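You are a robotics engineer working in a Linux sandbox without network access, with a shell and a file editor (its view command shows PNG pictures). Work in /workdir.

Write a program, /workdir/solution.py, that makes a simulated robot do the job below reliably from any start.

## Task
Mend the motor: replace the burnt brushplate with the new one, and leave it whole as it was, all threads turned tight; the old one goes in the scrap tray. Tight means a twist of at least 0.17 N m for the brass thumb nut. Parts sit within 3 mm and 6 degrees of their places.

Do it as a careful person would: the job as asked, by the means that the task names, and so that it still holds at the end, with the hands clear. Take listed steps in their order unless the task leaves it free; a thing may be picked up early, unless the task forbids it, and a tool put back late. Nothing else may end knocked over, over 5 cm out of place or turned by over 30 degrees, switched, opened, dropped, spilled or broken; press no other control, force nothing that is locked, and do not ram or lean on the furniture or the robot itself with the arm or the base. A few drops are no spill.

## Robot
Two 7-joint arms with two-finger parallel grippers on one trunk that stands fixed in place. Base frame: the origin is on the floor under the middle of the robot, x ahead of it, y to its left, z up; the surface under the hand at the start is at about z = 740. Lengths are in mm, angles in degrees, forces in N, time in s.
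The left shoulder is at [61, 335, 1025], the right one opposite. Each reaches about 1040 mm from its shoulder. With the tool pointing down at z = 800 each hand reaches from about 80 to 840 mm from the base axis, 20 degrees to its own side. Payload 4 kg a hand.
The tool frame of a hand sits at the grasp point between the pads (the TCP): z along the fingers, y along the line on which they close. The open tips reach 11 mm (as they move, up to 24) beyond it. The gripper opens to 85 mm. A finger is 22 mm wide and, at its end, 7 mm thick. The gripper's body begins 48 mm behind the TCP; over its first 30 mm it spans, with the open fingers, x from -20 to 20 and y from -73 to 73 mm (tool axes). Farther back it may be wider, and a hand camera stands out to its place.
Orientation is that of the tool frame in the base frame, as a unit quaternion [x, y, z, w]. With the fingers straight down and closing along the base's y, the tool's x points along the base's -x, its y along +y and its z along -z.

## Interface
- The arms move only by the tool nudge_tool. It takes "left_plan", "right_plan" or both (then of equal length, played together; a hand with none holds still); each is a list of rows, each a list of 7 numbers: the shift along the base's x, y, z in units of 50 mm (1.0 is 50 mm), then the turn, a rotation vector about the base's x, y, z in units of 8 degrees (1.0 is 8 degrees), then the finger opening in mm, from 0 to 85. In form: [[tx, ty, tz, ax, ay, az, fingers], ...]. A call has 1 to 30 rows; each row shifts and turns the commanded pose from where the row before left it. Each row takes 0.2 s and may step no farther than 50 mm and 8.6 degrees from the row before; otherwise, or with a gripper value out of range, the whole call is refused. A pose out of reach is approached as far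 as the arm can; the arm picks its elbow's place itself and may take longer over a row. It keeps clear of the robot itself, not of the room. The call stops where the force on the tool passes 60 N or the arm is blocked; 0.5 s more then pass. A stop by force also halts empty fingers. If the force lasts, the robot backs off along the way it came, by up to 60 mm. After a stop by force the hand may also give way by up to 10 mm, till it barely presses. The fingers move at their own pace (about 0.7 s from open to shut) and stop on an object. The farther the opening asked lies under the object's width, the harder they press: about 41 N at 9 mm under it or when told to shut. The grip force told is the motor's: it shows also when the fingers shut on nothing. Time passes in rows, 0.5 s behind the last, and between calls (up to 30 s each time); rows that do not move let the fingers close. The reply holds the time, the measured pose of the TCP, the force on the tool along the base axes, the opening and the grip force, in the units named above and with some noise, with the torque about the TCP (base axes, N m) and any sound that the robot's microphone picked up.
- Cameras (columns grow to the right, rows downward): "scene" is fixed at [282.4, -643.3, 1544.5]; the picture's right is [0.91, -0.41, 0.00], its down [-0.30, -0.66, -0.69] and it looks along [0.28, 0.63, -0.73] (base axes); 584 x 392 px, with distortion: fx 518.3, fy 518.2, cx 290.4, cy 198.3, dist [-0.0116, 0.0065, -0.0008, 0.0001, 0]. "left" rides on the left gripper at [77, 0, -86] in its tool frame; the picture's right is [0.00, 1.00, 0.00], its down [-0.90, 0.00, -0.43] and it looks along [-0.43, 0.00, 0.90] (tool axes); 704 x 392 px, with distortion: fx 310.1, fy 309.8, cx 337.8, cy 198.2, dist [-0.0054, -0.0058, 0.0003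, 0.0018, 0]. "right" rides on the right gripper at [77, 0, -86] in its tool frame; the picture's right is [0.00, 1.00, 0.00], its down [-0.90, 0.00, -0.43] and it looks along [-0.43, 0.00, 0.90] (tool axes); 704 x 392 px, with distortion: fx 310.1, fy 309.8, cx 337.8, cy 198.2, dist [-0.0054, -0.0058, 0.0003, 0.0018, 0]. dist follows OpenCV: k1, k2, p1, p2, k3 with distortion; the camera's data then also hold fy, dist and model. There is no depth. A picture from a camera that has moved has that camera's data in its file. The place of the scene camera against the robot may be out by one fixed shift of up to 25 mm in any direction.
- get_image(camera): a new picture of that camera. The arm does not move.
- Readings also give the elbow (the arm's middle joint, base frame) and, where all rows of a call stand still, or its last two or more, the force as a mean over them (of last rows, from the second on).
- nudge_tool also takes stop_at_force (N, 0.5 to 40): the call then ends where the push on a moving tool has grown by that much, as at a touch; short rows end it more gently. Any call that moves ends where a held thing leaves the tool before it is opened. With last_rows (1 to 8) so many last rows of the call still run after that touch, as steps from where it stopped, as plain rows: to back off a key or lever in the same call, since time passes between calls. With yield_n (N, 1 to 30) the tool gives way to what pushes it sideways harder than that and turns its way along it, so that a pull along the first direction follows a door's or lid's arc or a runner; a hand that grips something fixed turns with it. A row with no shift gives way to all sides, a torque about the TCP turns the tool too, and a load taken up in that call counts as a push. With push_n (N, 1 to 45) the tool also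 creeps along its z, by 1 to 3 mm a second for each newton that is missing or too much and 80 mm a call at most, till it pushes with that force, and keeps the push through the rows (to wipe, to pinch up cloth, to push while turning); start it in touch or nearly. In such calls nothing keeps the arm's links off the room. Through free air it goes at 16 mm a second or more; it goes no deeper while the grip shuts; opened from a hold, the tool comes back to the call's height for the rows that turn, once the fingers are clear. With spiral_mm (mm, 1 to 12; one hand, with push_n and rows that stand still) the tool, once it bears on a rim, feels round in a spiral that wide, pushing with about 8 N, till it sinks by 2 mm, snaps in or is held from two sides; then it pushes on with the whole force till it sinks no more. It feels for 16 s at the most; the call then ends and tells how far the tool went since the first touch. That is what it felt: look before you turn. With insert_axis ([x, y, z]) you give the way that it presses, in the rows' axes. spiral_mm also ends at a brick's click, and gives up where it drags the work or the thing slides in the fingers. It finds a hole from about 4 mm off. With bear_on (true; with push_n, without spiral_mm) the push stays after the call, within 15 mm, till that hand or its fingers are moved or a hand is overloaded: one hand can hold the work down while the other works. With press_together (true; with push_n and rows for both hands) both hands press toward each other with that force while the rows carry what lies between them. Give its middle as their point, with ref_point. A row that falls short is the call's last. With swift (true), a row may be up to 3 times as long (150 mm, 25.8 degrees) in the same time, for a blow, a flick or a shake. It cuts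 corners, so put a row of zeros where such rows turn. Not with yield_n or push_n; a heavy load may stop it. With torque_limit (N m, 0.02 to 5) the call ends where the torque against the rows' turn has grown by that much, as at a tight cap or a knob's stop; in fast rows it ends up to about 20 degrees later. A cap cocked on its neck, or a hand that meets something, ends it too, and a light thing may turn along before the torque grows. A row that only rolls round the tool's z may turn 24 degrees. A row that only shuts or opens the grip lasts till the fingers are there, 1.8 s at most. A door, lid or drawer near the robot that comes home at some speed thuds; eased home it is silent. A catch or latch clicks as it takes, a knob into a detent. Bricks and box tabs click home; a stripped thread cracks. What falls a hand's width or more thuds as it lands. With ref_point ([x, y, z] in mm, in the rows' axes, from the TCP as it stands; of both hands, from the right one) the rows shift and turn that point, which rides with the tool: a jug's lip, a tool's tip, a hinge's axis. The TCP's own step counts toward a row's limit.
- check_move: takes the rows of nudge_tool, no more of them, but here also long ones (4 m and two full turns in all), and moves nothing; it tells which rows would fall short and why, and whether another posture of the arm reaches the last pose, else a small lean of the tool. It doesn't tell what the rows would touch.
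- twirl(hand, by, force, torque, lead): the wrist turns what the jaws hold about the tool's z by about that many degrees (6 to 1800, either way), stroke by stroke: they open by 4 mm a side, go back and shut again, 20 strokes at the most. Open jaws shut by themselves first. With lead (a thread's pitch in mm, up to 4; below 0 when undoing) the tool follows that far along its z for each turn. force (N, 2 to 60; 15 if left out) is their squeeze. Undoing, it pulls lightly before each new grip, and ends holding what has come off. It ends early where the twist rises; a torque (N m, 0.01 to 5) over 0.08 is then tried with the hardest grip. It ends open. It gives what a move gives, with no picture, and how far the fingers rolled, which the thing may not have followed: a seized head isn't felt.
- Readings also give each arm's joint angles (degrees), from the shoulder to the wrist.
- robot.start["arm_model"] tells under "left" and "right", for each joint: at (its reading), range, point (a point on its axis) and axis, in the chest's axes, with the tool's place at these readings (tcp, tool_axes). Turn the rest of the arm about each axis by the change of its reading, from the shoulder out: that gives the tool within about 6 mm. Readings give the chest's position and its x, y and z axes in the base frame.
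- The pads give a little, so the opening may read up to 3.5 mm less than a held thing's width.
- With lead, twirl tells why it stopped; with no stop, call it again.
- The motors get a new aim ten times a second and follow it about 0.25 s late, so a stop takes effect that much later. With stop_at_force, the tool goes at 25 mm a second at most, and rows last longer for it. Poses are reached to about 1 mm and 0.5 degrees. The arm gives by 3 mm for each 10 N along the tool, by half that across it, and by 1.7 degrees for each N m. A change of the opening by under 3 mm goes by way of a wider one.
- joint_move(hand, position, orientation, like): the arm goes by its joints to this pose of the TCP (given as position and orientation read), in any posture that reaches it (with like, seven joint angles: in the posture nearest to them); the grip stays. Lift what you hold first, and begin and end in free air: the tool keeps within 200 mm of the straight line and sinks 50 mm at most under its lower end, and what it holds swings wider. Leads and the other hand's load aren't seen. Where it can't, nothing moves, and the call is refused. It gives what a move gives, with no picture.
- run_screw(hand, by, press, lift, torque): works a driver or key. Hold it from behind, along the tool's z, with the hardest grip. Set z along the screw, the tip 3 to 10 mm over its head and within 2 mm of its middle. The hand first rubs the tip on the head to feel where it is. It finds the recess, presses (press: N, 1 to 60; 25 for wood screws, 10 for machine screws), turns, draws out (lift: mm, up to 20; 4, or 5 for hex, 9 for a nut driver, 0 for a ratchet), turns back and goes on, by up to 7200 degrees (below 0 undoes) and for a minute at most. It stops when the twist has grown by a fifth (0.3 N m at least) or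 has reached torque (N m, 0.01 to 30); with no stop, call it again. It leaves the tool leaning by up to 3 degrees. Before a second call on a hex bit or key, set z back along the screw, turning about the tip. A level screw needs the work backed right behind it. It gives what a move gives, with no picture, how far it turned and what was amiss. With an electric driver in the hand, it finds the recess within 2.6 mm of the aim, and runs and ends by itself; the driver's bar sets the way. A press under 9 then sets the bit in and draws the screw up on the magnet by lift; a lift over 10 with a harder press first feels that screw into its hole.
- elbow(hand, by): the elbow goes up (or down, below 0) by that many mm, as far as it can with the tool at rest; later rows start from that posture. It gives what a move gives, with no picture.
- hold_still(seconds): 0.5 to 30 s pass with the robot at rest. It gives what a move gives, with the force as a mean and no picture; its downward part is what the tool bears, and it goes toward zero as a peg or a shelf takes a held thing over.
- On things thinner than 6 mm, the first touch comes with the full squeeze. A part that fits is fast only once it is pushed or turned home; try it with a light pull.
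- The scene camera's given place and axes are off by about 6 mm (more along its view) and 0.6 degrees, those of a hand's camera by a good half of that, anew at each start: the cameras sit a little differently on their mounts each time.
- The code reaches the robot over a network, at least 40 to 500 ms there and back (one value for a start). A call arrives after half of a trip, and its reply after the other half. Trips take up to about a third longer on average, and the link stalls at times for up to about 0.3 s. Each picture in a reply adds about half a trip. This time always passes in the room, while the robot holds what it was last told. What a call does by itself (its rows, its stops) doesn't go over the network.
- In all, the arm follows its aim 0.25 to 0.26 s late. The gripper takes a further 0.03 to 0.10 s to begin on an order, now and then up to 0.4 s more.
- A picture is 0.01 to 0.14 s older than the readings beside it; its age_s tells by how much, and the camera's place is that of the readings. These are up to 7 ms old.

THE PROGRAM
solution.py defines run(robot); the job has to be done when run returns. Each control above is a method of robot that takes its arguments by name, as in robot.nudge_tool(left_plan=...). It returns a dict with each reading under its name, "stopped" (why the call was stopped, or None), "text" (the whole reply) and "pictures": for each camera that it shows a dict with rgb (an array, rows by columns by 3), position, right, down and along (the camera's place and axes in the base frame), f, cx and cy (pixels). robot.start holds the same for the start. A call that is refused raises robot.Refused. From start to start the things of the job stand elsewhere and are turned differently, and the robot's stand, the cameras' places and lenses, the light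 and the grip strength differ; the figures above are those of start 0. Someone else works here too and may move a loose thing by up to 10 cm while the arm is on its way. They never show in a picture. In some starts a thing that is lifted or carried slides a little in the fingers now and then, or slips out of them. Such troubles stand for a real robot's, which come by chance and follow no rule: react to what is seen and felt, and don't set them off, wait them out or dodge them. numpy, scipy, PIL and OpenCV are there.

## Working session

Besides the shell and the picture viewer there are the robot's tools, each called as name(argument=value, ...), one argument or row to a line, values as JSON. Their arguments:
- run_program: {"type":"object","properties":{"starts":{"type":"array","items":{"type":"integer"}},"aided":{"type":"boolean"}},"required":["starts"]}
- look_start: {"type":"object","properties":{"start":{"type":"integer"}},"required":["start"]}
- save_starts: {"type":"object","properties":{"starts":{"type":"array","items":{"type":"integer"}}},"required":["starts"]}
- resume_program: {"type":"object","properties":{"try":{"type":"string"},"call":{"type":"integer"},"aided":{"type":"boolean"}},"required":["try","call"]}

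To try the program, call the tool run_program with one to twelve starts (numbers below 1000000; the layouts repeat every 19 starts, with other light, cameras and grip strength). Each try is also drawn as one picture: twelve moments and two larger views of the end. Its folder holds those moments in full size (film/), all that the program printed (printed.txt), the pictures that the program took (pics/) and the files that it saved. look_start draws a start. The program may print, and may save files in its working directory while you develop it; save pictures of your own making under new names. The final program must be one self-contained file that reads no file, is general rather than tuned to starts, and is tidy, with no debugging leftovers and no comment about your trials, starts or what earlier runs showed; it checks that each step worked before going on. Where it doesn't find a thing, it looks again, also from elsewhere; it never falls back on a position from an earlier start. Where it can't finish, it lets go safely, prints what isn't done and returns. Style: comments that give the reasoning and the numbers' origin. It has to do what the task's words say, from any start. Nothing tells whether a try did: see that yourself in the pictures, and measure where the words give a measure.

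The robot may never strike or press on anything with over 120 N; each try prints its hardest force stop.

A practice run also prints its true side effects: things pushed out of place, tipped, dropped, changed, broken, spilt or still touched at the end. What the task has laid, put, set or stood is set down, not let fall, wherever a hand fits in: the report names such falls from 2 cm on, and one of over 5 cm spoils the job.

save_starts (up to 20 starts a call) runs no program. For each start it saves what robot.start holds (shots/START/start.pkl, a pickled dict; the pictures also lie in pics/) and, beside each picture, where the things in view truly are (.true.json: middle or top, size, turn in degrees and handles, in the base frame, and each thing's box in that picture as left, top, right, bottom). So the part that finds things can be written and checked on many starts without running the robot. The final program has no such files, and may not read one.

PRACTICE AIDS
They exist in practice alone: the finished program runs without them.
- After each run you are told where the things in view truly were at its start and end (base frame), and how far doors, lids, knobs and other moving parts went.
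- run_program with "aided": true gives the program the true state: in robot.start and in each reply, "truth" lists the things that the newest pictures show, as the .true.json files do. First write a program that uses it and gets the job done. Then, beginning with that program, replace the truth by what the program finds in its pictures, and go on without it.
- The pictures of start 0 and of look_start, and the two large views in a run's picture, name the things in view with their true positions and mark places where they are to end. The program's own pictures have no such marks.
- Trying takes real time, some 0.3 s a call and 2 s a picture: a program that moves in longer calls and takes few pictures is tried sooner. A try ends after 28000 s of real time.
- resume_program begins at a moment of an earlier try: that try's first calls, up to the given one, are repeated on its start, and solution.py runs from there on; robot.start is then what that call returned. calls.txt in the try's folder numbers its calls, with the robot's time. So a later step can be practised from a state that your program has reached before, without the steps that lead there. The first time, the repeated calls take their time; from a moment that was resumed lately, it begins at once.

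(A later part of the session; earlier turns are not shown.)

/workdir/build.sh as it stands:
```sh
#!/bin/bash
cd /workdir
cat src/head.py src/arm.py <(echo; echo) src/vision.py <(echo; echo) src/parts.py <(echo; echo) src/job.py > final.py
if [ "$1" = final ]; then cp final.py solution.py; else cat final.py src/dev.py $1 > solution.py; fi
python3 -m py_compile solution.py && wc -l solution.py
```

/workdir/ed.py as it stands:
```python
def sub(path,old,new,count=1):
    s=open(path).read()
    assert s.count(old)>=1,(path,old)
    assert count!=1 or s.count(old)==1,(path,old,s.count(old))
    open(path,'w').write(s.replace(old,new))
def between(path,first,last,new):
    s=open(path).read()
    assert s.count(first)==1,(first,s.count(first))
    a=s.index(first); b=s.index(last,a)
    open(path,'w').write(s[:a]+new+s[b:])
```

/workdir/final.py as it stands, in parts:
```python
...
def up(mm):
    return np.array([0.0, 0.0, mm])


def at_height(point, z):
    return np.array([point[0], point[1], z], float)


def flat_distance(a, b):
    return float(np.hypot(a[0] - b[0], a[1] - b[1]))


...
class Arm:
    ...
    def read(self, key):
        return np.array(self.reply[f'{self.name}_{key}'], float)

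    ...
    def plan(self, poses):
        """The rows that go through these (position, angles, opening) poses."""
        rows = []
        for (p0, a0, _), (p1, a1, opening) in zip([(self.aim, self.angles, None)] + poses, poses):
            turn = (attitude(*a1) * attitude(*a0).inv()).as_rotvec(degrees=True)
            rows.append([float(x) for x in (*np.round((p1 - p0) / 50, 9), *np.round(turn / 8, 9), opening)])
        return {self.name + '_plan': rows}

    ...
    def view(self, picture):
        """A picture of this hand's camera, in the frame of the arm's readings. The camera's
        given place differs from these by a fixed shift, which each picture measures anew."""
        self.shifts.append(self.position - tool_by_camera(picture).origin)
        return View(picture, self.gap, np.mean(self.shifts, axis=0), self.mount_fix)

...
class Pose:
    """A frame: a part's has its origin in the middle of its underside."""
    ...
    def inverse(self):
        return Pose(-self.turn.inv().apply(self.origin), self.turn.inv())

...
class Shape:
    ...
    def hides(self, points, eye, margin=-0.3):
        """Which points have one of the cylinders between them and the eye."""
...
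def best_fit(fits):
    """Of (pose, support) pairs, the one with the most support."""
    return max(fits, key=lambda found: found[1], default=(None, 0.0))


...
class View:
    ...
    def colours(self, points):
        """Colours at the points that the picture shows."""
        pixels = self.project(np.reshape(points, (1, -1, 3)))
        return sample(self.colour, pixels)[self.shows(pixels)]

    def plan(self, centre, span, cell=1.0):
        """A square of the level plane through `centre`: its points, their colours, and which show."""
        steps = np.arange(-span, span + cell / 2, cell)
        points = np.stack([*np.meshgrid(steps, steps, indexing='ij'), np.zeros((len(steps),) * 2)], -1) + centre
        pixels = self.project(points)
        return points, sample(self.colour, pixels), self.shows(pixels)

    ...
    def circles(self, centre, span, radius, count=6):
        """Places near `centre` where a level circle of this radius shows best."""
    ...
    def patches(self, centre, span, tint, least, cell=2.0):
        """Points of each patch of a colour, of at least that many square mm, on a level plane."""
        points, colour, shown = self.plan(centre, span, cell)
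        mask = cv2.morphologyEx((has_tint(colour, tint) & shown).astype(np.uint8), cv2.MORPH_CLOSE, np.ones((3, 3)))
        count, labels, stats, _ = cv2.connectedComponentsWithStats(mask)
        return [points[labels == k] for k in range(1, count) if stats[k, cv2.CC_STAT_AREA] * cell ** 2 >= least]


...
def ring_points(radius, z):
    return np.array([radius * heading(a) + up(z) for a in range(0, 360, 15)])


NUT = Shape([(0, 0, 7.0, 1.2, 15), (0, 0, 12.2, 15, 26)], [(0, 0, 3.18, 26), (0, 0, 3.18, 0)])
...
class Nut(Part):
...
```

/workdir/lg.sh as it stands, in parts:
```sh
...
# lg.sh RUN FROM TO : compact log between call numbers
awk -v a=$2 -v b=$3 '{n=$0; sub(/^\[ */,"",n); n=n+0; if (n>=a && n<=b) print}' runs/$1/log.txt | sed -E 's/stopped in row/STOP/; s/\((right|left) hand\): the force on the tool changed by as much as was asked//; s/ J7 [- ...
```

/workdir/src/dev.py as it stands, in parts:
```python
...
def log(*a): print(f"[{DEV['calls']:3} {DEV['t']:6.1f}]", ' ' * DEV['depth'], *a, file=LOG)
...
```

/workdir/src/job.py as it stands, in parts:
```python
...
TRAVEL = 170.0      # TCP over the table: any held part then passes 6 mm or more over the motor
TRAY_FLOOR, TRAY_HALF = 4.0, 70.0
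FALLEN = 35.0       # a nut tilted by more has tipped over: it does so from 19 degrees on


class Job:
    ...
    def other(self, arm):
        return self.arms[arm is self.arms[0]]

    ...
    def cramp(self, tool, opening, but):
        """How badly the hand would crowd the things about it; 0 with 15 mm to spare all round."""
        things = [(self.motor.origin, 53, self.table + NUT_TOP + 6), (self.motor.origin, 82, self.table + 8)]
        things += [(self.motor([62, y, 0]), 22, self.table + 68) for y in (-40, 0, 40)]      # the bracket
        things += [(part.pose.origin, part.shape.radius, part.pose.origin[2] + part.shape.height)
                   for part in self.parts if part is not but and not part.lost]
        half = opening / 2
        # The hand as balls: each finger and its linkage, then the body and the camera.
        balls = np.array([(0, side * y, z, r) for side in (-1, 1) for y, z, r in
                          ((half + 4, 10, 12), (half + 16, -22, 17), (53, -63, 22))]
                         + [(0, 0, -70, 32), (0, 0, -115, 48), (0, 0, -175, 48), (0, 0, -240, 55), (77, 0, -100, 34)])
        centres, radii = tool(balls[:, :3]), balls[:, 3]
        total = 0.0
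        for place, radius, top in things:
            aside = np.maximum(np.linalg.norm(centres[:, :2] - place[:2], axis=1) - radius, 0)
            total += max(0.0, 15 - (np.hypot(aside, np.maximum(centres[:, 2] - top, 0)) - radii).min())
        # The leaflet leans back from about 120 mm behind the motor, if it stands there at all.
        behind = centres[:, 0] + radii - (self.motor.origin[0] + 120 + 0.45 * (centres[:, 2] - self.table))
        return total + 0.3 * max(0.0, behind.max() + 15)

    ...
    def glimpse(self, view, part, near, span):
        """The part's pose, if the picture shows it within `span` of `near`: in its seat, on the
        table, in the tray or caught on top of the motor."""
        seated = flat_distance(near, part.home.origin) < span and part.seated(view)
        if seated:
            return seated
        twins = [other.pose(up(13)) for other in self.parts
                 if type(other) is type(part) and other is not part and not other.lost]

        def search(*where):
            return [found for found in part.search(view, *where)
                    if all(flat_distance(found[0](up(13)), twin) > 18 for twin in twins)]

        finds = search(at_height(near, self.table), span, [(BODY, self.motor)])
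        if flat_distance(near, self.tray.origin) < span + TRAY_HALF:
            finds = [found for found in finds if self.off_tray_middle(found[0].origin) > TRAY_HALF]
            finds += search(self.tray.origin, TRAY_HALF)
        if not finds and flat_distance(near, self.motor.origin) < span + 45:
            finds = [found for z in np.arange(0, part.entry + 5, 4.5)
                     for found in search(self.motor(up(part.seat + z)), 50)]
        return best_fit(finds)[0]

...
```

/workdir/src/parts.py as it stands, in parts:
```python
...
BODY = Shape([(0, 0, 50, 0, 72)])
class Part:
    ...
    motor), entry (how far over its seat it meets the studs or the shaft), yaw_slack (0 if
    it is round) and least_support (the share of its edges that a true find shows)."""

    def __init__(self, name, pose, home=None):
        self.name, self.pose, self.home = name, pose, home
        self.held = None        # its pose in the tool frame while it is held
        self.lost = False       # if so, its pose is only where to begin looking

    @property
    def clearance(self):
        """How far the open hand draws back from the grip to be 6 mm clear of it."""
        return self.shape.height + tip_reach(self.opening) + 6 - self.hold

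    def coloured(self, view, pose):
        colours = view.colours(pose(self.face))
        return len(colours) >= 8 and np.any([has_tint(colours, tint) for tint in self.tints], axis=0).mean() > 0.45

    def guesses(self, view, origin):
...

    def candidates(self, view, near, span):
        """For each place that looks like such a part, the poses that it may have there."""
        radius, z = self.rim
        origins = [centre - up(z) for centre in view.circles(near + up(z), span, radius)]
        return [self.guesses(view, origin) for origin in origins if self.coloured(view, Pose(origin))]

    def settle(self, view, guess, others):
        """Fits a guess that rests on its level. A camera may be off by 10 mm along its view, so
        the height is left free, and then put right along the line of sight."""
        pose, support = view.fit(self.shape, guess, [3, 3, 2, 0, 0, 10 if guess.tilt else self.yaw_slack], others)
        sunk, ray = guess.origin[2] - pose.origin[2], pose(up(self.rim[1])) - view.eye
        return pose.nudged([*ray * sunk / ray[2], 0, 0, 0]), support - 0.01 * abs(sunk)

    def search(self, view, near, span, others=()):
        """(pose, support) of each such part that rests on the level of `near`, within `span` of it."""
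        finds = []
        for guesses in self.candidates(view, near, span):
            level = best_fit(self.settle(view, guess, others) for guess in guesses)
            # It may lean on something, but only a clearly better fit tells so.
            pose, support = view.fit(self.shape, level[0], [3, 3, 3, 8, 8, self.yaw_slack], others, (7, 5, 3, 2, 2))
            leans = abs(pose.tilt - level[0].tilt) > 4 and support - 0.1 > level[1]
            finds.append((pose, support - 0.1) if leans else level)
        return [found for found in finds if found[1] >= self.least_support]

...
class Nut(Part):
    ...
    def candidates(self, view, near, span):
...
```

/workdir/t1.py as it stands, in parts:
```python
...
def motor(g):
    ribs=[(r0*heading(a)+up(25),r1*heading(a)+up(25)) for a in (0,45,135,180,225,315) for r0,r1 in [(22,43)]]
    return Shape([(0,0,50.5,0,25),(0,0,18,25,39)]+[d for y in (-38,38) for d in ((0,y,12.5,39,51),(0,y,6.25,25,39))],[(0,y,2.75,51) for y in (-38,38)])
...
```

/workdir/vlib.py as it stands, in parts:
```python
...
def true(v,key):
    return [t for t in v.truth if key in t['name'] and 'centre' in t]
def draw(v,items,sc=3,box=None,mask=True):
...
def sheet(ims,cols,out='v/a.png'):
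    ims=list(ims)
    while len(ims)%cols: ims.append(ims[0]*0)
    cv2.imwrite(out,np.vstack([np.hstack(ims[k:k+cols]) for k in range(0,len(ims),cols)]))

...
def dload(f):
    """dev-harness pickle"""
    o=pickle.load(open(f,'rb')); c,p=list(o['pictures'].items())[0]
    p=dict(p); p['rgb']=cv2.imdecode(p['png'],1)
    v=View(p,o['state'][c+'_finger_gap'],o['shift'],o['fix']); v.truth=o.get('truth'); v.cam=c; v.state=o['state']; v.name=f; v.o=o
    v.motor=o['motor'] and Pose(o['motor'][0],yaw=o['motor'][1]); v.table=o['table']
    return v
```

run_program(
  starts=[0,2,3,8,10,14],
  aided=true,
)

```text
start 0: the program crashed; ended at 209 s after 78 calls; force stops 0; side effects: none; picture: runs/018_start0/film.png
truly, at the start (base frame, mm): new brushplate middle [519.0, 130.0, 747.0], turned -38.0 degrees; motor end cover middle [635.0, -50.0, 831.0], turned -90.0 degrees; brass thumb nut middle [635.0, -12.0, 850.0], turned -90.0 degrees; brass thumb nut middle [635.0, -88.0, 850.0], turned -90.0 degrees; scrap tray top [656.0, -320.0, 744.0], turned -116.0 degrees
truly, at the end (base frame, mm): new brushplate middle [519.0, 130.0, 747.0], turned -38.0 degrees; motor end cover middle [635.0, -50.0, 831.0], turned -90.0 degrees; brass thumb nut middle [635.0, -12.0, 850.0], turned -90.0 degrees; brass thumb nut middle [495.0, -78.0, 751.0], turned -160.0 degrees; scrap tray top [656.0, -320.0, 744.0], turned -116.0 degrees; scrap tray middle [656.0, -320.0, 752.0], turned -116.0 degrees
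Traceback (most recent call last):
  File "solution.py", line 1582, in run
    job.take(arm, nut); put(-50)
                        ~~~^^^^^
  File "solution.py", line 1574, in put
    job.release(arm, nut, arm.carried(nut)); job.rise(arm); nut.lost = True; job.find_missing(); job.sight(arm, nut)
                                                                                                 ~~~~~~~~~^^^^^^^^^^
  File "solution.py", line 1009, in sight
    self.confirm(self.look(arm), part, 2 * part.shape.radius)
    ~~~~~~~~~~~~^^^^^^^^^^^^^^^^^^^^^^^^^^^^^^^^^^^^^^^^^^^^^
  File "solution.py", line 1518, in wrapped
    r = f(self, *a, **k)
  File "solution.py", line 922, in confirm
    raise Trouble(f'the {part.name} is not seen where it should be')
<run_path>.Trouble: the right nut is not seen where it should be

start 2: the program crashed; ended at 220 s after 83 calls; force stops 0; side effects: none; picture: runs/018_start2/film.png
truly, at the start (base frame, mm): new brushplate middle [591.0, 251.0, 747.0], turned 69.0 degrees; motor end cover middle [635.0, 50.0, 831.0], turned -90.0 degrees; brass thumb nut middle [635.0, 88.0, 850.0], turned -90.0 degrees; brass thumb nut middle [635.0, 12.0, 850.0], turned -90.0 degrees; scrap tray top [624.0, -188.0, 744.0], turned -89.0 degrees; scrap tray middle [624.0, -188.0, 752.0], turned -89.0 degrees; white loom lead middle [623.0, -426.0, 744.0]; white loom plug middle [769.0, -360.0, 748.0], turned -90.0 degrees
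truly, at the end (base frame, mm): new brushplate middle [591.0, 251.0, 747.0], turned 69.0 degrees; motor end cover middle [635.0, 50.0, 831.0], turned -90.0 degrees; brass thumb nut middle [635.0, 88.0, 850.0], turned -90.0 degrees; brass thumb nut middle [526.0, 142.0, 752.0], turned -7.0 degrees; scrap tray top [624.0, -188.0, 744.0], turned -89.0 degrees; scrap tray middle [624.0, -188.0, 752.0], turned -89.0 degrees; white loom lead middle [623.0, -426.0, 744.0]; motor leaflet middle [931.0, 36.0, 873.0], turned -96.0 degrees; red loom lead middle [670.0, -462.0, 744.0]; blue loom lead middle [664.0, -504.0, 744.0]
Traceback (most recent call last):
  File "solution.py", line 1582, in run
    job.take(arm, nut); put(-50)
                        ~~~^^^^^
  File "solution.py", line 1574, in put
    job.release(arm, nut, arm.carried(nut)); job.rise(arm); nut.lost = True; job.find_missing(); job.sight(arm, nut)
                                                                                                 ~~~~~~~~~^^^^^^^^^^
  File "solution.py", line 1009, in sight
    self.confirm(self.look(arm), part, 2 * part.shape.radius)
    ~~~~~~~~~~~~^^^^^^^^^^^^^^^^^^^^^^^^^^^^^^^^^^^^^^^^^^^^^
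  File "solution.py", line 1518, in wrapped
    r = f(self, *a, **k)
  File "solution.py", line 922, in confirm
    raise Trouble(f'the {part.name} is not seen where it should be')
<run_path>.Trouble: the right nut is not seen where it should be

start 3: the program ran to its end; ended at 550 s after 314 calls; force stops 0; side effects: none; picture: runs/018_start3/film.png
truly, at the start (base frame, mm): new brushplate middle [430.0, 82.0, 747.0], turned -2.0 degrees; motor end cover middle [585.0, -50.0, 831.0], turned -90.0 degrees; brass thumb nut middle [585.0, -12.0, 850.0], turned -90.0 degrees; brass thumb nut middle [585.0, -88.0, 850.0], turned -90.0 degrees; scrap tray top [513.0, -309.0, 744.0], turned -74.0 degrees; scrap tray middle [513.0, -309.0, 752.0], turned -74.0 degrees; white loom lead middle [574.0, -526.0, 744.0]; white loom plug middle [719.0, -460.0, 748.0], turned -90.0 degrees; red loom lead middle [620.0, -561.0, 744.0]; blue loom lead middle [615.0, -604.0, 744.0]; red loom plug middle [718.0, -617.0, 748.0], turned -180.0 degrees; blue loom plug middle [654.0, -682.0, 748.0], turned -180.0 degrees
truly, at the end (base frame, mm): new brushplate middle [430.0, 82.0, 747.0], turned -2.0 degrees; motor end cover middle [585.0, -50.0, 831.0], turned -90.0 degrees; brass thumb nut middle [585.0, -12.0, 850.0], turned -90.0 degrees; brass thumb nut middle [465.0, -130.0, 753.0], turned 19.0 degrees; scrap tray top [513.0, -309.0, 744.0], turned -74.0 degrees; scrap tray middle [513.0, -309.0, 752.0], turned -74.0 degrees; white loom lead middle [574.0, -526.0, 744.0]; red loom lead middle [620.0, -561.0, 744.0]; blue loom lead middle [615.0, -604.0, 744.0]; white loom plug middle [719.0, -460.0, 748.0], turned -90.0 degrees
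fallen 90 heading -53 at [-136.8   19.1   12.2] right
recovered in 135 right nut: err [-0.2  0.  -0.1] yaw 0.0 tilt 0.0 | true [445.0, -80.0, 753.0] 10.0 0
fallen 180 heading 0 at [-138.6  -34.2   26. ] right
take: the right nut is not seen where it should be
recovered in 106 right nut: err [ 0.3  0.3 -0.1] yaw 0.0 tilt 0.0 | true [465.0, -130.0, 753.0] 19.0 0

start 8: the program crashed; ended at 190 s after 78 calls; force stops 0; side effects: none; picture: runs/018_start8/film.png
truly, at the start (base frame, mm): new brushplate middle [537.0, 55.0, 747.0], turned 58.0 degrees; motor end cover middle [685.0, -50.0, 831.0], turned -90.0 degrees; brass thumb nut middle [685.0, -12.0, 850.0], turned -90.0 degrees; brass thumb nut middle [685.0, -88.0, 850.0], turned -90.0 degrees; scrap tray top [664.0, -315.0, 744.0], turned -106.0 degrees; scrap tray middle [664.0, -315.0, 752.0], turned -106.0 degrees
truly, at the end (base frame, mm): new brushplate middle [537.0, 55.0, 747.0], turned 58.0 degrees; motor end cover middle [685.0, -50.0, 831.0], turned -90.0 degrees; brass thumb nut middle [685.0, -12.0, 850.0], turned -90.0 degrees; brass thumb nut middle [544.0, -79.0, 751.0], turned -163.0 degrees; scrap tray top [664.0, -315.0, 744.0], turned -106.0 degrees; scrap tray middle [664.0, -315.0, 752.0], turned -106.0 degrees; motor leaflet middle [947.0, -3.0, 873.0], turned -85.0 degrees
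Traceback (most recent call last):
  File "solution.py", line 1582, in run
    job.take(arm, nut); put(-50)
                        ~~~^^^^^
  File "solution.py", line 1574, in put
    job.release(arm, nut, arm.carried(nut)); job.rise(arm); nut.lost = True; job.find_missing(); job.sight(arm, nut)
                                                                                                 ~~~~~~~~~^^^^^^^^^^
  File "solution.py", line 1009, in sight
    self.confirm(self.look(arm), part, 2 * part.shape.radius)
    ~~~~~~~~~~~~^^^^^^^^^^^^^^^^^^^^^^^^^^^^^^^^^^^^^^^^^^^^^
  File "solution.py", line 1518, in wrapped
    r = f(self, *a, **k)
  File "solution.py", line 922, in confirm
    raise Trouble(f'the {part.name} is not seen where it should be')
<run_path>.Trouble: the right nut is not seen where it should be

start 10: the program crashed; ended at 212 s after 83 calls; force stops 0; side effects: none; picture: runs/018_start10/film.png
truly, at the start (base frame, mm): new brushplate middle [616.0, 258.0, 747.0], turned 59.0 degrees; motor end cover middle [535.0, 100.0, 831.0], turned -90.0 degrees; brass thumb nut middle [535.0, 138.0, 850.0], turned -90.0 degrees; brass thumb nut middle [535.0, 62.0, 850.0], turned -90.0 degrees; scrap tray top [589.0, -69.0, 744.0], turned -86.0 degrees
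truly, at the end (base frame, mm): new brushplate middle [616.0, 258.0, 747.0], turned 59.0 degrees; motor end cover middle [535.0, 100.0, 831.0], turned -90.0 degrees; brass thumb nut middle [535.0, 138.0, 850.0], turned -90.0 degrees; brass thumb nut middle [426.0, 193.0, 752.0], turned -6.0 degrees; scrap tray top [589.0, -69.0, 744.0], turned -86.0 degrees; scrap tray middle [589.0, -69.0, 752.0], turned -86.0 degrees; white loom lead middle [523.0, -376.0, 744.0]; motor leaflet middle [844.0, 95.0, 873.0], turned -98.0 degrees; red loom lead middle [570.0, -412.0, 744.0]; blue loom lead middle [564.0, -454.0, 744.0]; blue loom plug middle [604.0, -532.0, 748.0], turned 180.0 degrees; red loom plug middle [668.0, -467.0, 748.0], turned 180.0 degrees; white loom plug middle [669.0, -310.0, 748.0], turned -90.0 degrees
Traceback (most recent call last):
  File "solution.py", line 1582, in run
    job.take(arm, nut); put(-50)
                        ~~~^^^^^
  File "solution.py", line 1574, in put
    job.release(arm, nut, arm.carried(nut)); job.rise(arm); nut.lost = True; job.find_missing(); job.sight(arm, nut)
                                                                                                 ~~~~~~~~~^^^^^^^^^^
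  File "solution.py", line 1009, in sight
    self.confirm(self.look(arm), part, 2 * part.shape.radius)
    ~~~~~~~~~~~~^^^^^^^^^^^^^^^^^^^^^^^^^^^^^^^^^^^^^^^^^^^^^
  File "solution.py", line 1518, in wrapped
    r = f(self, *a, **k)
  File "solution.py", line 922, in confirm
    raise Trouble(f'the {part.name} is not seen where it should be')
<run_path>.Trouble: the right nut is not seen where it should be

start 14: the program ran to its end; ended at 545 s after 311 calls; force stops 0; side effects: none; picture: runs/018_start14/film.png
truly, at the start (base frame, mm): new brushplate middle [441.0, 114.0, 747.0], turned 163.0 degrees; motor end cover middle [535.0, -50.0, 831.0], turned -90.0 degrees; brass thumb nut middle [535.0, -12.0, 850.0], turned -90.0 degrees; brass thumb nut middle [535.0, -88.0, 850.0], turned -90.0 degrees; scrap tray top [608.0, -300.0, 744.0], turned -86.0 degrees; scrap tray middle [608.0, -300.0, 752.0], turned -86.0 degrees; white loom plug middle [669.0, -460.0, 748.0], turned -90.0 degrees; white loom lead middle [524.0, -526.0, 744.0]; motor leaflet middle [757.0, 49.0, 873.0], turned -89.0 degrees; red loom lead middle [570.0, -561.0, 744.0]
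truly, at the end (base frame, mm): new brushplate middle [441.0, 114.0, 747.0], turned 163.0 degrees; motor end cover middle [536.0, -50.0, 831.0], turned -89.0 degrees; brass thumb nut middle [535.0, -12.0, 850.0], turned -90.0 degrees; brass thumb nut middle [395.0, -20.0, 753.0], turned -141.0 degrees; scrap tray top [608.0, -300.0, 744.0], turned -86.0 degrees; white loom lead middle [524.0, -526.0, 744.0]; scrap tray middle [608.0, -300.0, 752.0], turned -86.0 degrees; red loom lead middle [570.0, -561.0, 744.0]; blue loom lead middle [565.0, -604.0, 744.0]; white loom plug middle [669.0, -460.0, 748.0], turned -90.0 degrees
fallen 180 heading 0 at [-110.   -92.2   26. ] right
recovered in 94 right nut: err [ 0.  -0.4 -0.2] yaw 0.0 tilt 0.0 | true [395.0, -79.0, 753.0] -47.0 0
fallen 180 heading 0 at [ -56.6 -125.7   26. ] right
take: the right nut is not seen where it should be
take: the right nut is not seen where it should be
take: the right nut is not seen where it should be
recovered in 126 right nut: err [-0.2  0.2 -0.2] yaw 0.0 tilt 0.0 | true [395.0, -20.0, 753.0] -141.0 0
```

```bash
cd /workdir && grep -B2 "TROUBLE" runs/018_*/log.txt | grep -v "^--" | cut -c1-170; cat > t26.py <<'E'
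from vlib import *
import glob,time
fs=[]
for d in sorted(glob.glob('runs/018_*')):
    L=open(d+'/log.txt').read().split('\n')
    for l in L:
        if 'TROUBLE' in l: fs+=glob.glob(d+'/p%03d_*'%int(l[1:4]))
ims=[]
for f in fs:
    v=dload(f)
    for t in true(v,'nut'):
        c=np.array(t['centre'])
        if c[2]>800: continue
        n=Nut('n',Pose(at_height(c,v.table))); n.least_support=0
        P=[p for p in v.patches(at_height(c,v.table+12),45,'brass',20)]
        finds=n.search(v,at_height(c,v.table),25)
        finds.sort(key=lambda f:-f[1])
        print(v.name,t['centre'],t['tilt'],t['yaw'],[(len(p)*4,np.ptp(p,axis=0)[:2]) for p in P],np.median(v.colours(c+ring_points(4,0)),0),'|',[(p(up(13))-c,round(p.tilt),round(p.yaw),round(s,2)) for p,s in finds])
        ims.append(draw(v,[(NUT,finds[0][0] if finds else Pose(at_height(c,740)))],sc=2,box=320))
sheet(ims,4)
E
python3 t26.py
```

```text
runs/018_start0/log.txt-[ 78  208.6]  picture sight
runs/018_start0/log.txt-[ 78  208.6]  > confirm right nut
runs/018_start0/log.txt:[ 78  208.6]   TROUBLE the right nut is not seen where it should be
runs/018_start10/log.txt-[ 83  212.3]  picture sight
runs/018_start10/log.txt-[ 83  212.3]  > confirm right nut
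runs/018_start10/log.txt:[ 83  212.3]   TROUBLE the right nut is not seen where it should be
runs/018_start14/log.txt-[248  454.7]   picture sight
runs/018_start14/log.txt-[248  454.7]   > confirm right nut
runs/018_start14/log.txt:[248  454.7]    TROUBLE the right nut is not seen where it should be
runs/018_start14/log.txt-[254  463.6]   picture sight
runs/018_start14/log.txt-[254  463.6]   > confirm right nut
runs/018_start14/log.txt:[254  463.6]    TROUBLE the right nut is not seen where it should be
runs/018_start14/log.txt-[261  473.4]   picture sight
runs/018_start14/log.txt-[261  473.4]   > confirm right nut
runs/018_start14/log.txt:[261  473.4]    TROUBLE the right nut is not seen where it should be
runs/018_start2/log.txt-[ 83  219.2]  picture sight
runs/018_start2/log.txt-[ 83  219.2]  > confirm right nut
runs/018_start2/log.txt:[ 83  219.2]   TROUBLE the right nut is not seen where it should be
runs/018_start3/log.txt-[264  478.4]   picture sight
runs/018_start3/log.txt-[264  478.4]   > confirm right nut
runs/018_start3/log.txt:[264  478.4]    TROUBLE the right nut is not seen where it should be
runs/018_start8/log.txt-[ 78  189.9]  picture sight
runs/018_start8/log.txt-[ 78  189.9]  > confirm right nut
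runs/018_start8/log.txt:[ 78  189.9]   TROUBLE the right nut is not seen where it should be
runs/018_start0/p078_sight.pkl [495.0, -78.0, 751.0] 70 -160.0 [(516, array([26., 28.]))] [0.91 0.7  0.28] | [(array([-1.52, -4.36, -0.16]), 70, 33, np.float64(0.45)), (array([-3.06, -8.52,  1.9 ]), 0, 0, np.float64(0.23)), (array([0.24, 2.89, 1.9 ]), 0, 0, np.float64(0.22)), (array([-10.44,  -0.39,   1.9 ]), 0, 0, np.float64(0.19))]
runs/018_start10/p083_sight.pkl [426.0, 193.0, 752.0] 90 -6.0 [(500, array([24., 28.]))] [0.97 0.78 0.34] | [(array([ 0.1 , -0.66,  0.2 ]), 90, 82, np.float64(0.47)), (array([ 6.29, -2.84,  1.  ]), 0, 0, np.float64(0.32))]
runs/018_start14/p248_sight.pkl [427.0, -157.0, 751.0] 70 -160.0 [(468, array([24., 26.]))] [0.59 0.45 0.2 ] | [(array([-0.45, -0.75, -0.26]), 70, 101, np.float64(0.5)), (array([-7.01, -5.66,  1.8 ]), 0, 0, np.float64(0.18))]
runs/018_start14/p254_sight.pkl [427.0, -157.0, 751.0] 70 -160.0 [(468, array([24., 26.]))] [0.6  0.46 0.19] | [(array([-0.51, -0.78, -0.26]), 70, 100, np.float64(0.44)), (array([-7.12, -2.63,  1.8 ]), 0, 0, np.float64(0.17))]
runs/018_start14/p261_sight.pkl [427.0, -157.0, 751.0] 70 -160.0 [(468, array([24., 26.]))] [0.59 0.45 0.19] | [(array([-0.33, -0.71, -0.26]), 70, 101, np.float64(0.54)), (array([-6.4 , -3.48,  1.8 ]), 0, 0, np.float64(0.29))]
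runs/018_start2/p083_sight.pkl [526.0, 142.0, 752.0] 90 -7.0 [(520, array([26., 26.]))] [0.74 0.55 0.2 ] | [(array([-0.71,  0.06,  0.3 ]), 90, 82, np.float64(0.47)), (array([-6.88, -0.25,  1.1 ]), 0, 0, np.float64(0.23))]
runs/018_start3/p264_sight.pkl [476.0, -158.0, 751.0] 70 7.0 [(500, array([26., 24.]))] [0.56 0.43 0.17] | [(array([ 0.18, -1.21, -0.16]), 70, 100, np.float64(0.53)), (array([-6.85, -5.4 ,  1.9 ]), 0, 0, np.float64(0.23))]
runs/018_start8/p078_sight.pkl [544.0, -79.0, 751.0] 70 -163.0 [(496, array([26., 26.]))] [1.06 0.8  0.32] | [(array([-0.39,  0.98, -0.26]), 70, -76, np.float64(0.45)), (array([-2.9 , -8.81,  1.8 ]), 0, 0, np.float64(0.25)), (array([-10.15,   0.44,   1.8 ]), 0, 0, np.float64(0.19)), (array([1.32, 2.73, 1.8 ]), 0, 0, np.float64(0.16))]
```

View /workdir/v/a.png

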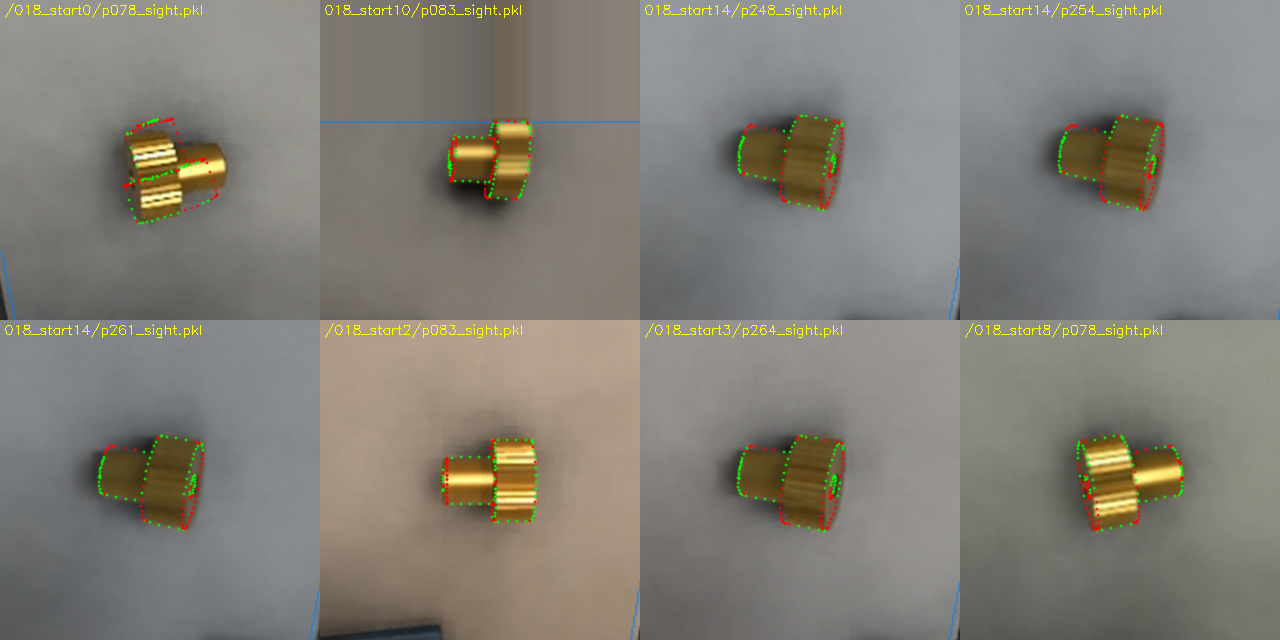

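```bash
cd /workdir && python3 - <<'E'
from ed import *
P='src/parts.py'
between(P,"    def candidates(self, view, near, span):\n        \"\"\"For each place","    def settle(","")
sub(P,"""        finds = []
        for guesses in self.candidates(view, near, span):
            level = best_fit(self.settle(view, guess, others) for guess in guesses)
""","""        radius, z = self.rim
        finds = []
        for centre in view.circles(near + up(z), span, radius):
            if not self.coloured(view, Pose(centre - up(z))):
                continue
            level = best_fit(self.settle(view, guess, others) for guess in self.guesses(view, centre - up(z)))
""")
sub(P,"""            leans = abs(pose.tilt - level[0].tilt) > 4 and support - 0.1 > level[1]
            finds.append((pose, support - 0.1) if leans else level)
""","""            finds.append((pose, support - 0.1) if pose.tilt > 4 and support - 0.1 > level[1] else level)
""")
between(P,"    def candidates(self, view, near, span):","    @property\n    def raised",'''    def fit_fallen(self, view, patch, others):
        """The fallen pose for a brass patch. Its edges are dull, so its silhouette counts as much."""
        middle = patch.mean(0)
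        around, _, shown = view.plan(middle, 40)
        around, ray = around[shown], view.eye - middle

        def covered(pose, points):
            return points[NUT.hides(pose.inverse()(points), pose.inverse()(view.eye), margin=0.0)]

        def overlap(pose):
            both = len(covered(pose, patch))
            return both / (len(covered(pose, around)) + len(patch) - both)

        guesses = []
        for tilt, z in self.fallen:
            for yaw in range(0, 360, 12 if tilt < 180 else 360):
                turn = Rotation.from_euler('ZY', [yaw, tilt], degrees=True)
                pose = Pose(at_height(middle + ray * 11 / ray[2] - turn.apply(up(17)), middle[2] + z), turn)
                guesses.append(Pose(pose.origin + middle - np.vstack([covered(pose, around), middle]).mean(0), turn))
        fits = [self.settle(view, guess, others) for guess in sorted(guesses, key=overlap)[-5:]]
        return best_fit((pose, (support + overlap(pose)) / 2) for pose, support in fits)

    def search(self, view, near, span, others=()):
        fallen = [self.fit_fallen(view, patch, others) for patch in view.patches(near, span + 40, 'brass', 250, 1.0)
                  if np.ptp(patch, axis=0).max() < 70]
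        return super().search(view, near, span, others) + [found for found in fallen if found[1] > 0.55]

''')
E
cat > t27.py <<'E'
# nut search on all recorded pictures with a nut on the table; also false finds
from vlib import *
import glob,time,collections
pat=sys.argv[1]
R=collections.defaultdict(list); T=[]
for f in sorted(glob.glob(pat)):
    if re.search('measure_hold|measure_motor|check_tray',f): continue
    v=dload(f)
    if not v.motor: continue
    nuts=[t for t in true(v,'nut')]
    low=[t for t in nuts if t['centre'][2]<760]
    if not low: continue
    n=Nut('n',Pose([0,0,0])); near=at_height(v.state[v.cam+'_position'],v.table)
    t0=time.time(); finds=n.search(v,near,260 if 'look' in f else 60,[(BODY,v.motor)]); T.append(time.time()-t0)
    for t in low:
        c=np.array(t['centre'])
        if flat_distance(c,near)>(200 if 'look' in f else 40): continue
        mine=sorted([x for x in finds if flat_distance(x[0](up(13)),c)<18],key=lambda x:-x[1])
        ok=mine and abs(mine[0][0].tilt-t['tilt'])<5
        wrong=max([s for p,s in mine if abs(p.tilt-t['tilt'])>=5],default=0)
        if not ok or mine[0][1]-wrong<0.05: print('MISS' if not ok else 'close',f,t['centre'],t['tilt'],[(round(p.tilt),round(s,2)) for p,s in mine])
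        if ok: R[round(t['tilt'],-1),'look' in f].append((flat_distance(mine[0][0](up(13)),c),mine[0][1],wrong))
    for p,s in finds:
        if all(flat_distance(p(up(13)),t['centre'])>18 for t in low): print('FALSE',f,p.origin,round(p.tilt),round(s,2),[(t['name'],t['centre']) for t in v.truth if 'centre' in t and flat_distance(t['centre'],p.origin)<70])
for k,r in sorted(R.items()):
    a=np.array(r); print(k,len(a),'err',np.percentile(a[:,0],[50,100]),'support',np.percentile(a[:,1],[0,50]),'wrong',a[:,2].max())
print('time',np.mean(T),max(T))
E
(python3 t27.py 'runs/018_*/p*.pkl' > v/o1.txt &  python3 t27.py 'runs/017_start2[0-5]/p*.pkl' > v/o2.txt; wait); cat v/o1.txt v/o2.txt | cut -c1-220
```

```text
FALSE runs/018_start14/p217_lookouts.pkl [753.58 -97.33 746.4 ] 70 0.61 []
FALSE runs/018_start14/p217_lookouts.pkl [752.71 -24.13 746.4 ] 70 0.56 []
(0, False) 22 err [0.36 1.02] support [0.88 0.91] wrong 0.5913400957883667
(70, False) 15 err [0.45 1.13] support [0.67 0.73] wrong 0.0
(70, True) 9 err [0.77 1.25] support [0.61 0.71] wrong 0.0
(90, False) 6 err [0.26 1.01] support [0.66 0.77] wrong 0.0
(90, True) 5 err [0.86 1.48] support [0.63 0.69] wrong 0.0
(180, False) 5 err [0.55 0.68] support [0.78 0.79] wrong 0.6016390614442536
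(180, True) 3 err [0.8  1.19] support [0.76 0.78] wrong 0.6331640782749762
time 0.7441451079917677 2.2006022930145264
FALSE runs/017_start25/p302_lookouts.pkl [824.57 -41.77 746.5 ] 70 0.61 []
(0, False) 19 err [0.4 0.7] support [0.91 0.95] wrong 0.6206726741886519
(0, True) 16 err [1.39 2.11] support [0.88 0.9 ] wrong 0.6981130168882135
(180, False) 1 err [0.06 0.06] support [0.84 0.84] wrong 0.52654923214005
(180, True) 1 err [0.43 0.43] support [0.81 0.81] wrong 0.6499800310970253
time 0.3968750238418579 1.9317448139190674
```

```bash
cd /workdir && python3 - <<'E'
from ed import *
J='src/job.py'
between(J,"        twins = [other.pose(up(13))","        finds = search(at_height(near, self.table)",'''
        def plausible(pose):
            """There are two nuts, and the leaflet behind the motor shows pictures of more."""
            return not isinstance(part, Nut) or pose.origin[0] < self.motor.origin[0] + LEAFLET and all(
                nut is part or nut.lost or flat_distance(pose(up(13)), nut.pose(up(13))) > 18 for nut in self.nuts)

        def search(*where):
            return [found for found in part.search(view, *where) if plausible(found[0])]

''')
sub(J,"""        # The leaflet leans back from about 120 mm behind the motor, if it stands there at all.
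        behind = centres[:, 0] + radii - (self.motor.origin[0] + 120 + 0.45 * (centres[:, 2] - self.table))
""","""        behind = centres[:, 0] + radii - (self.motor.origin[0] + LEAFLET + 0.45 * (centres[:, 2] - self.table))
""")
sub(J,"TRAY_FLOOR, TRAY_HALF = 4.0, 70.0\n","TRAY_FLOOR, TRAY_HALF = 4.0, 70.0\nLEAFLET = 120.0     # the leaflet stands at least this far behind the motor's middle, and leans back\n")
E
./build.sh src/exp3.py
```

```text
1611 solution.py
```

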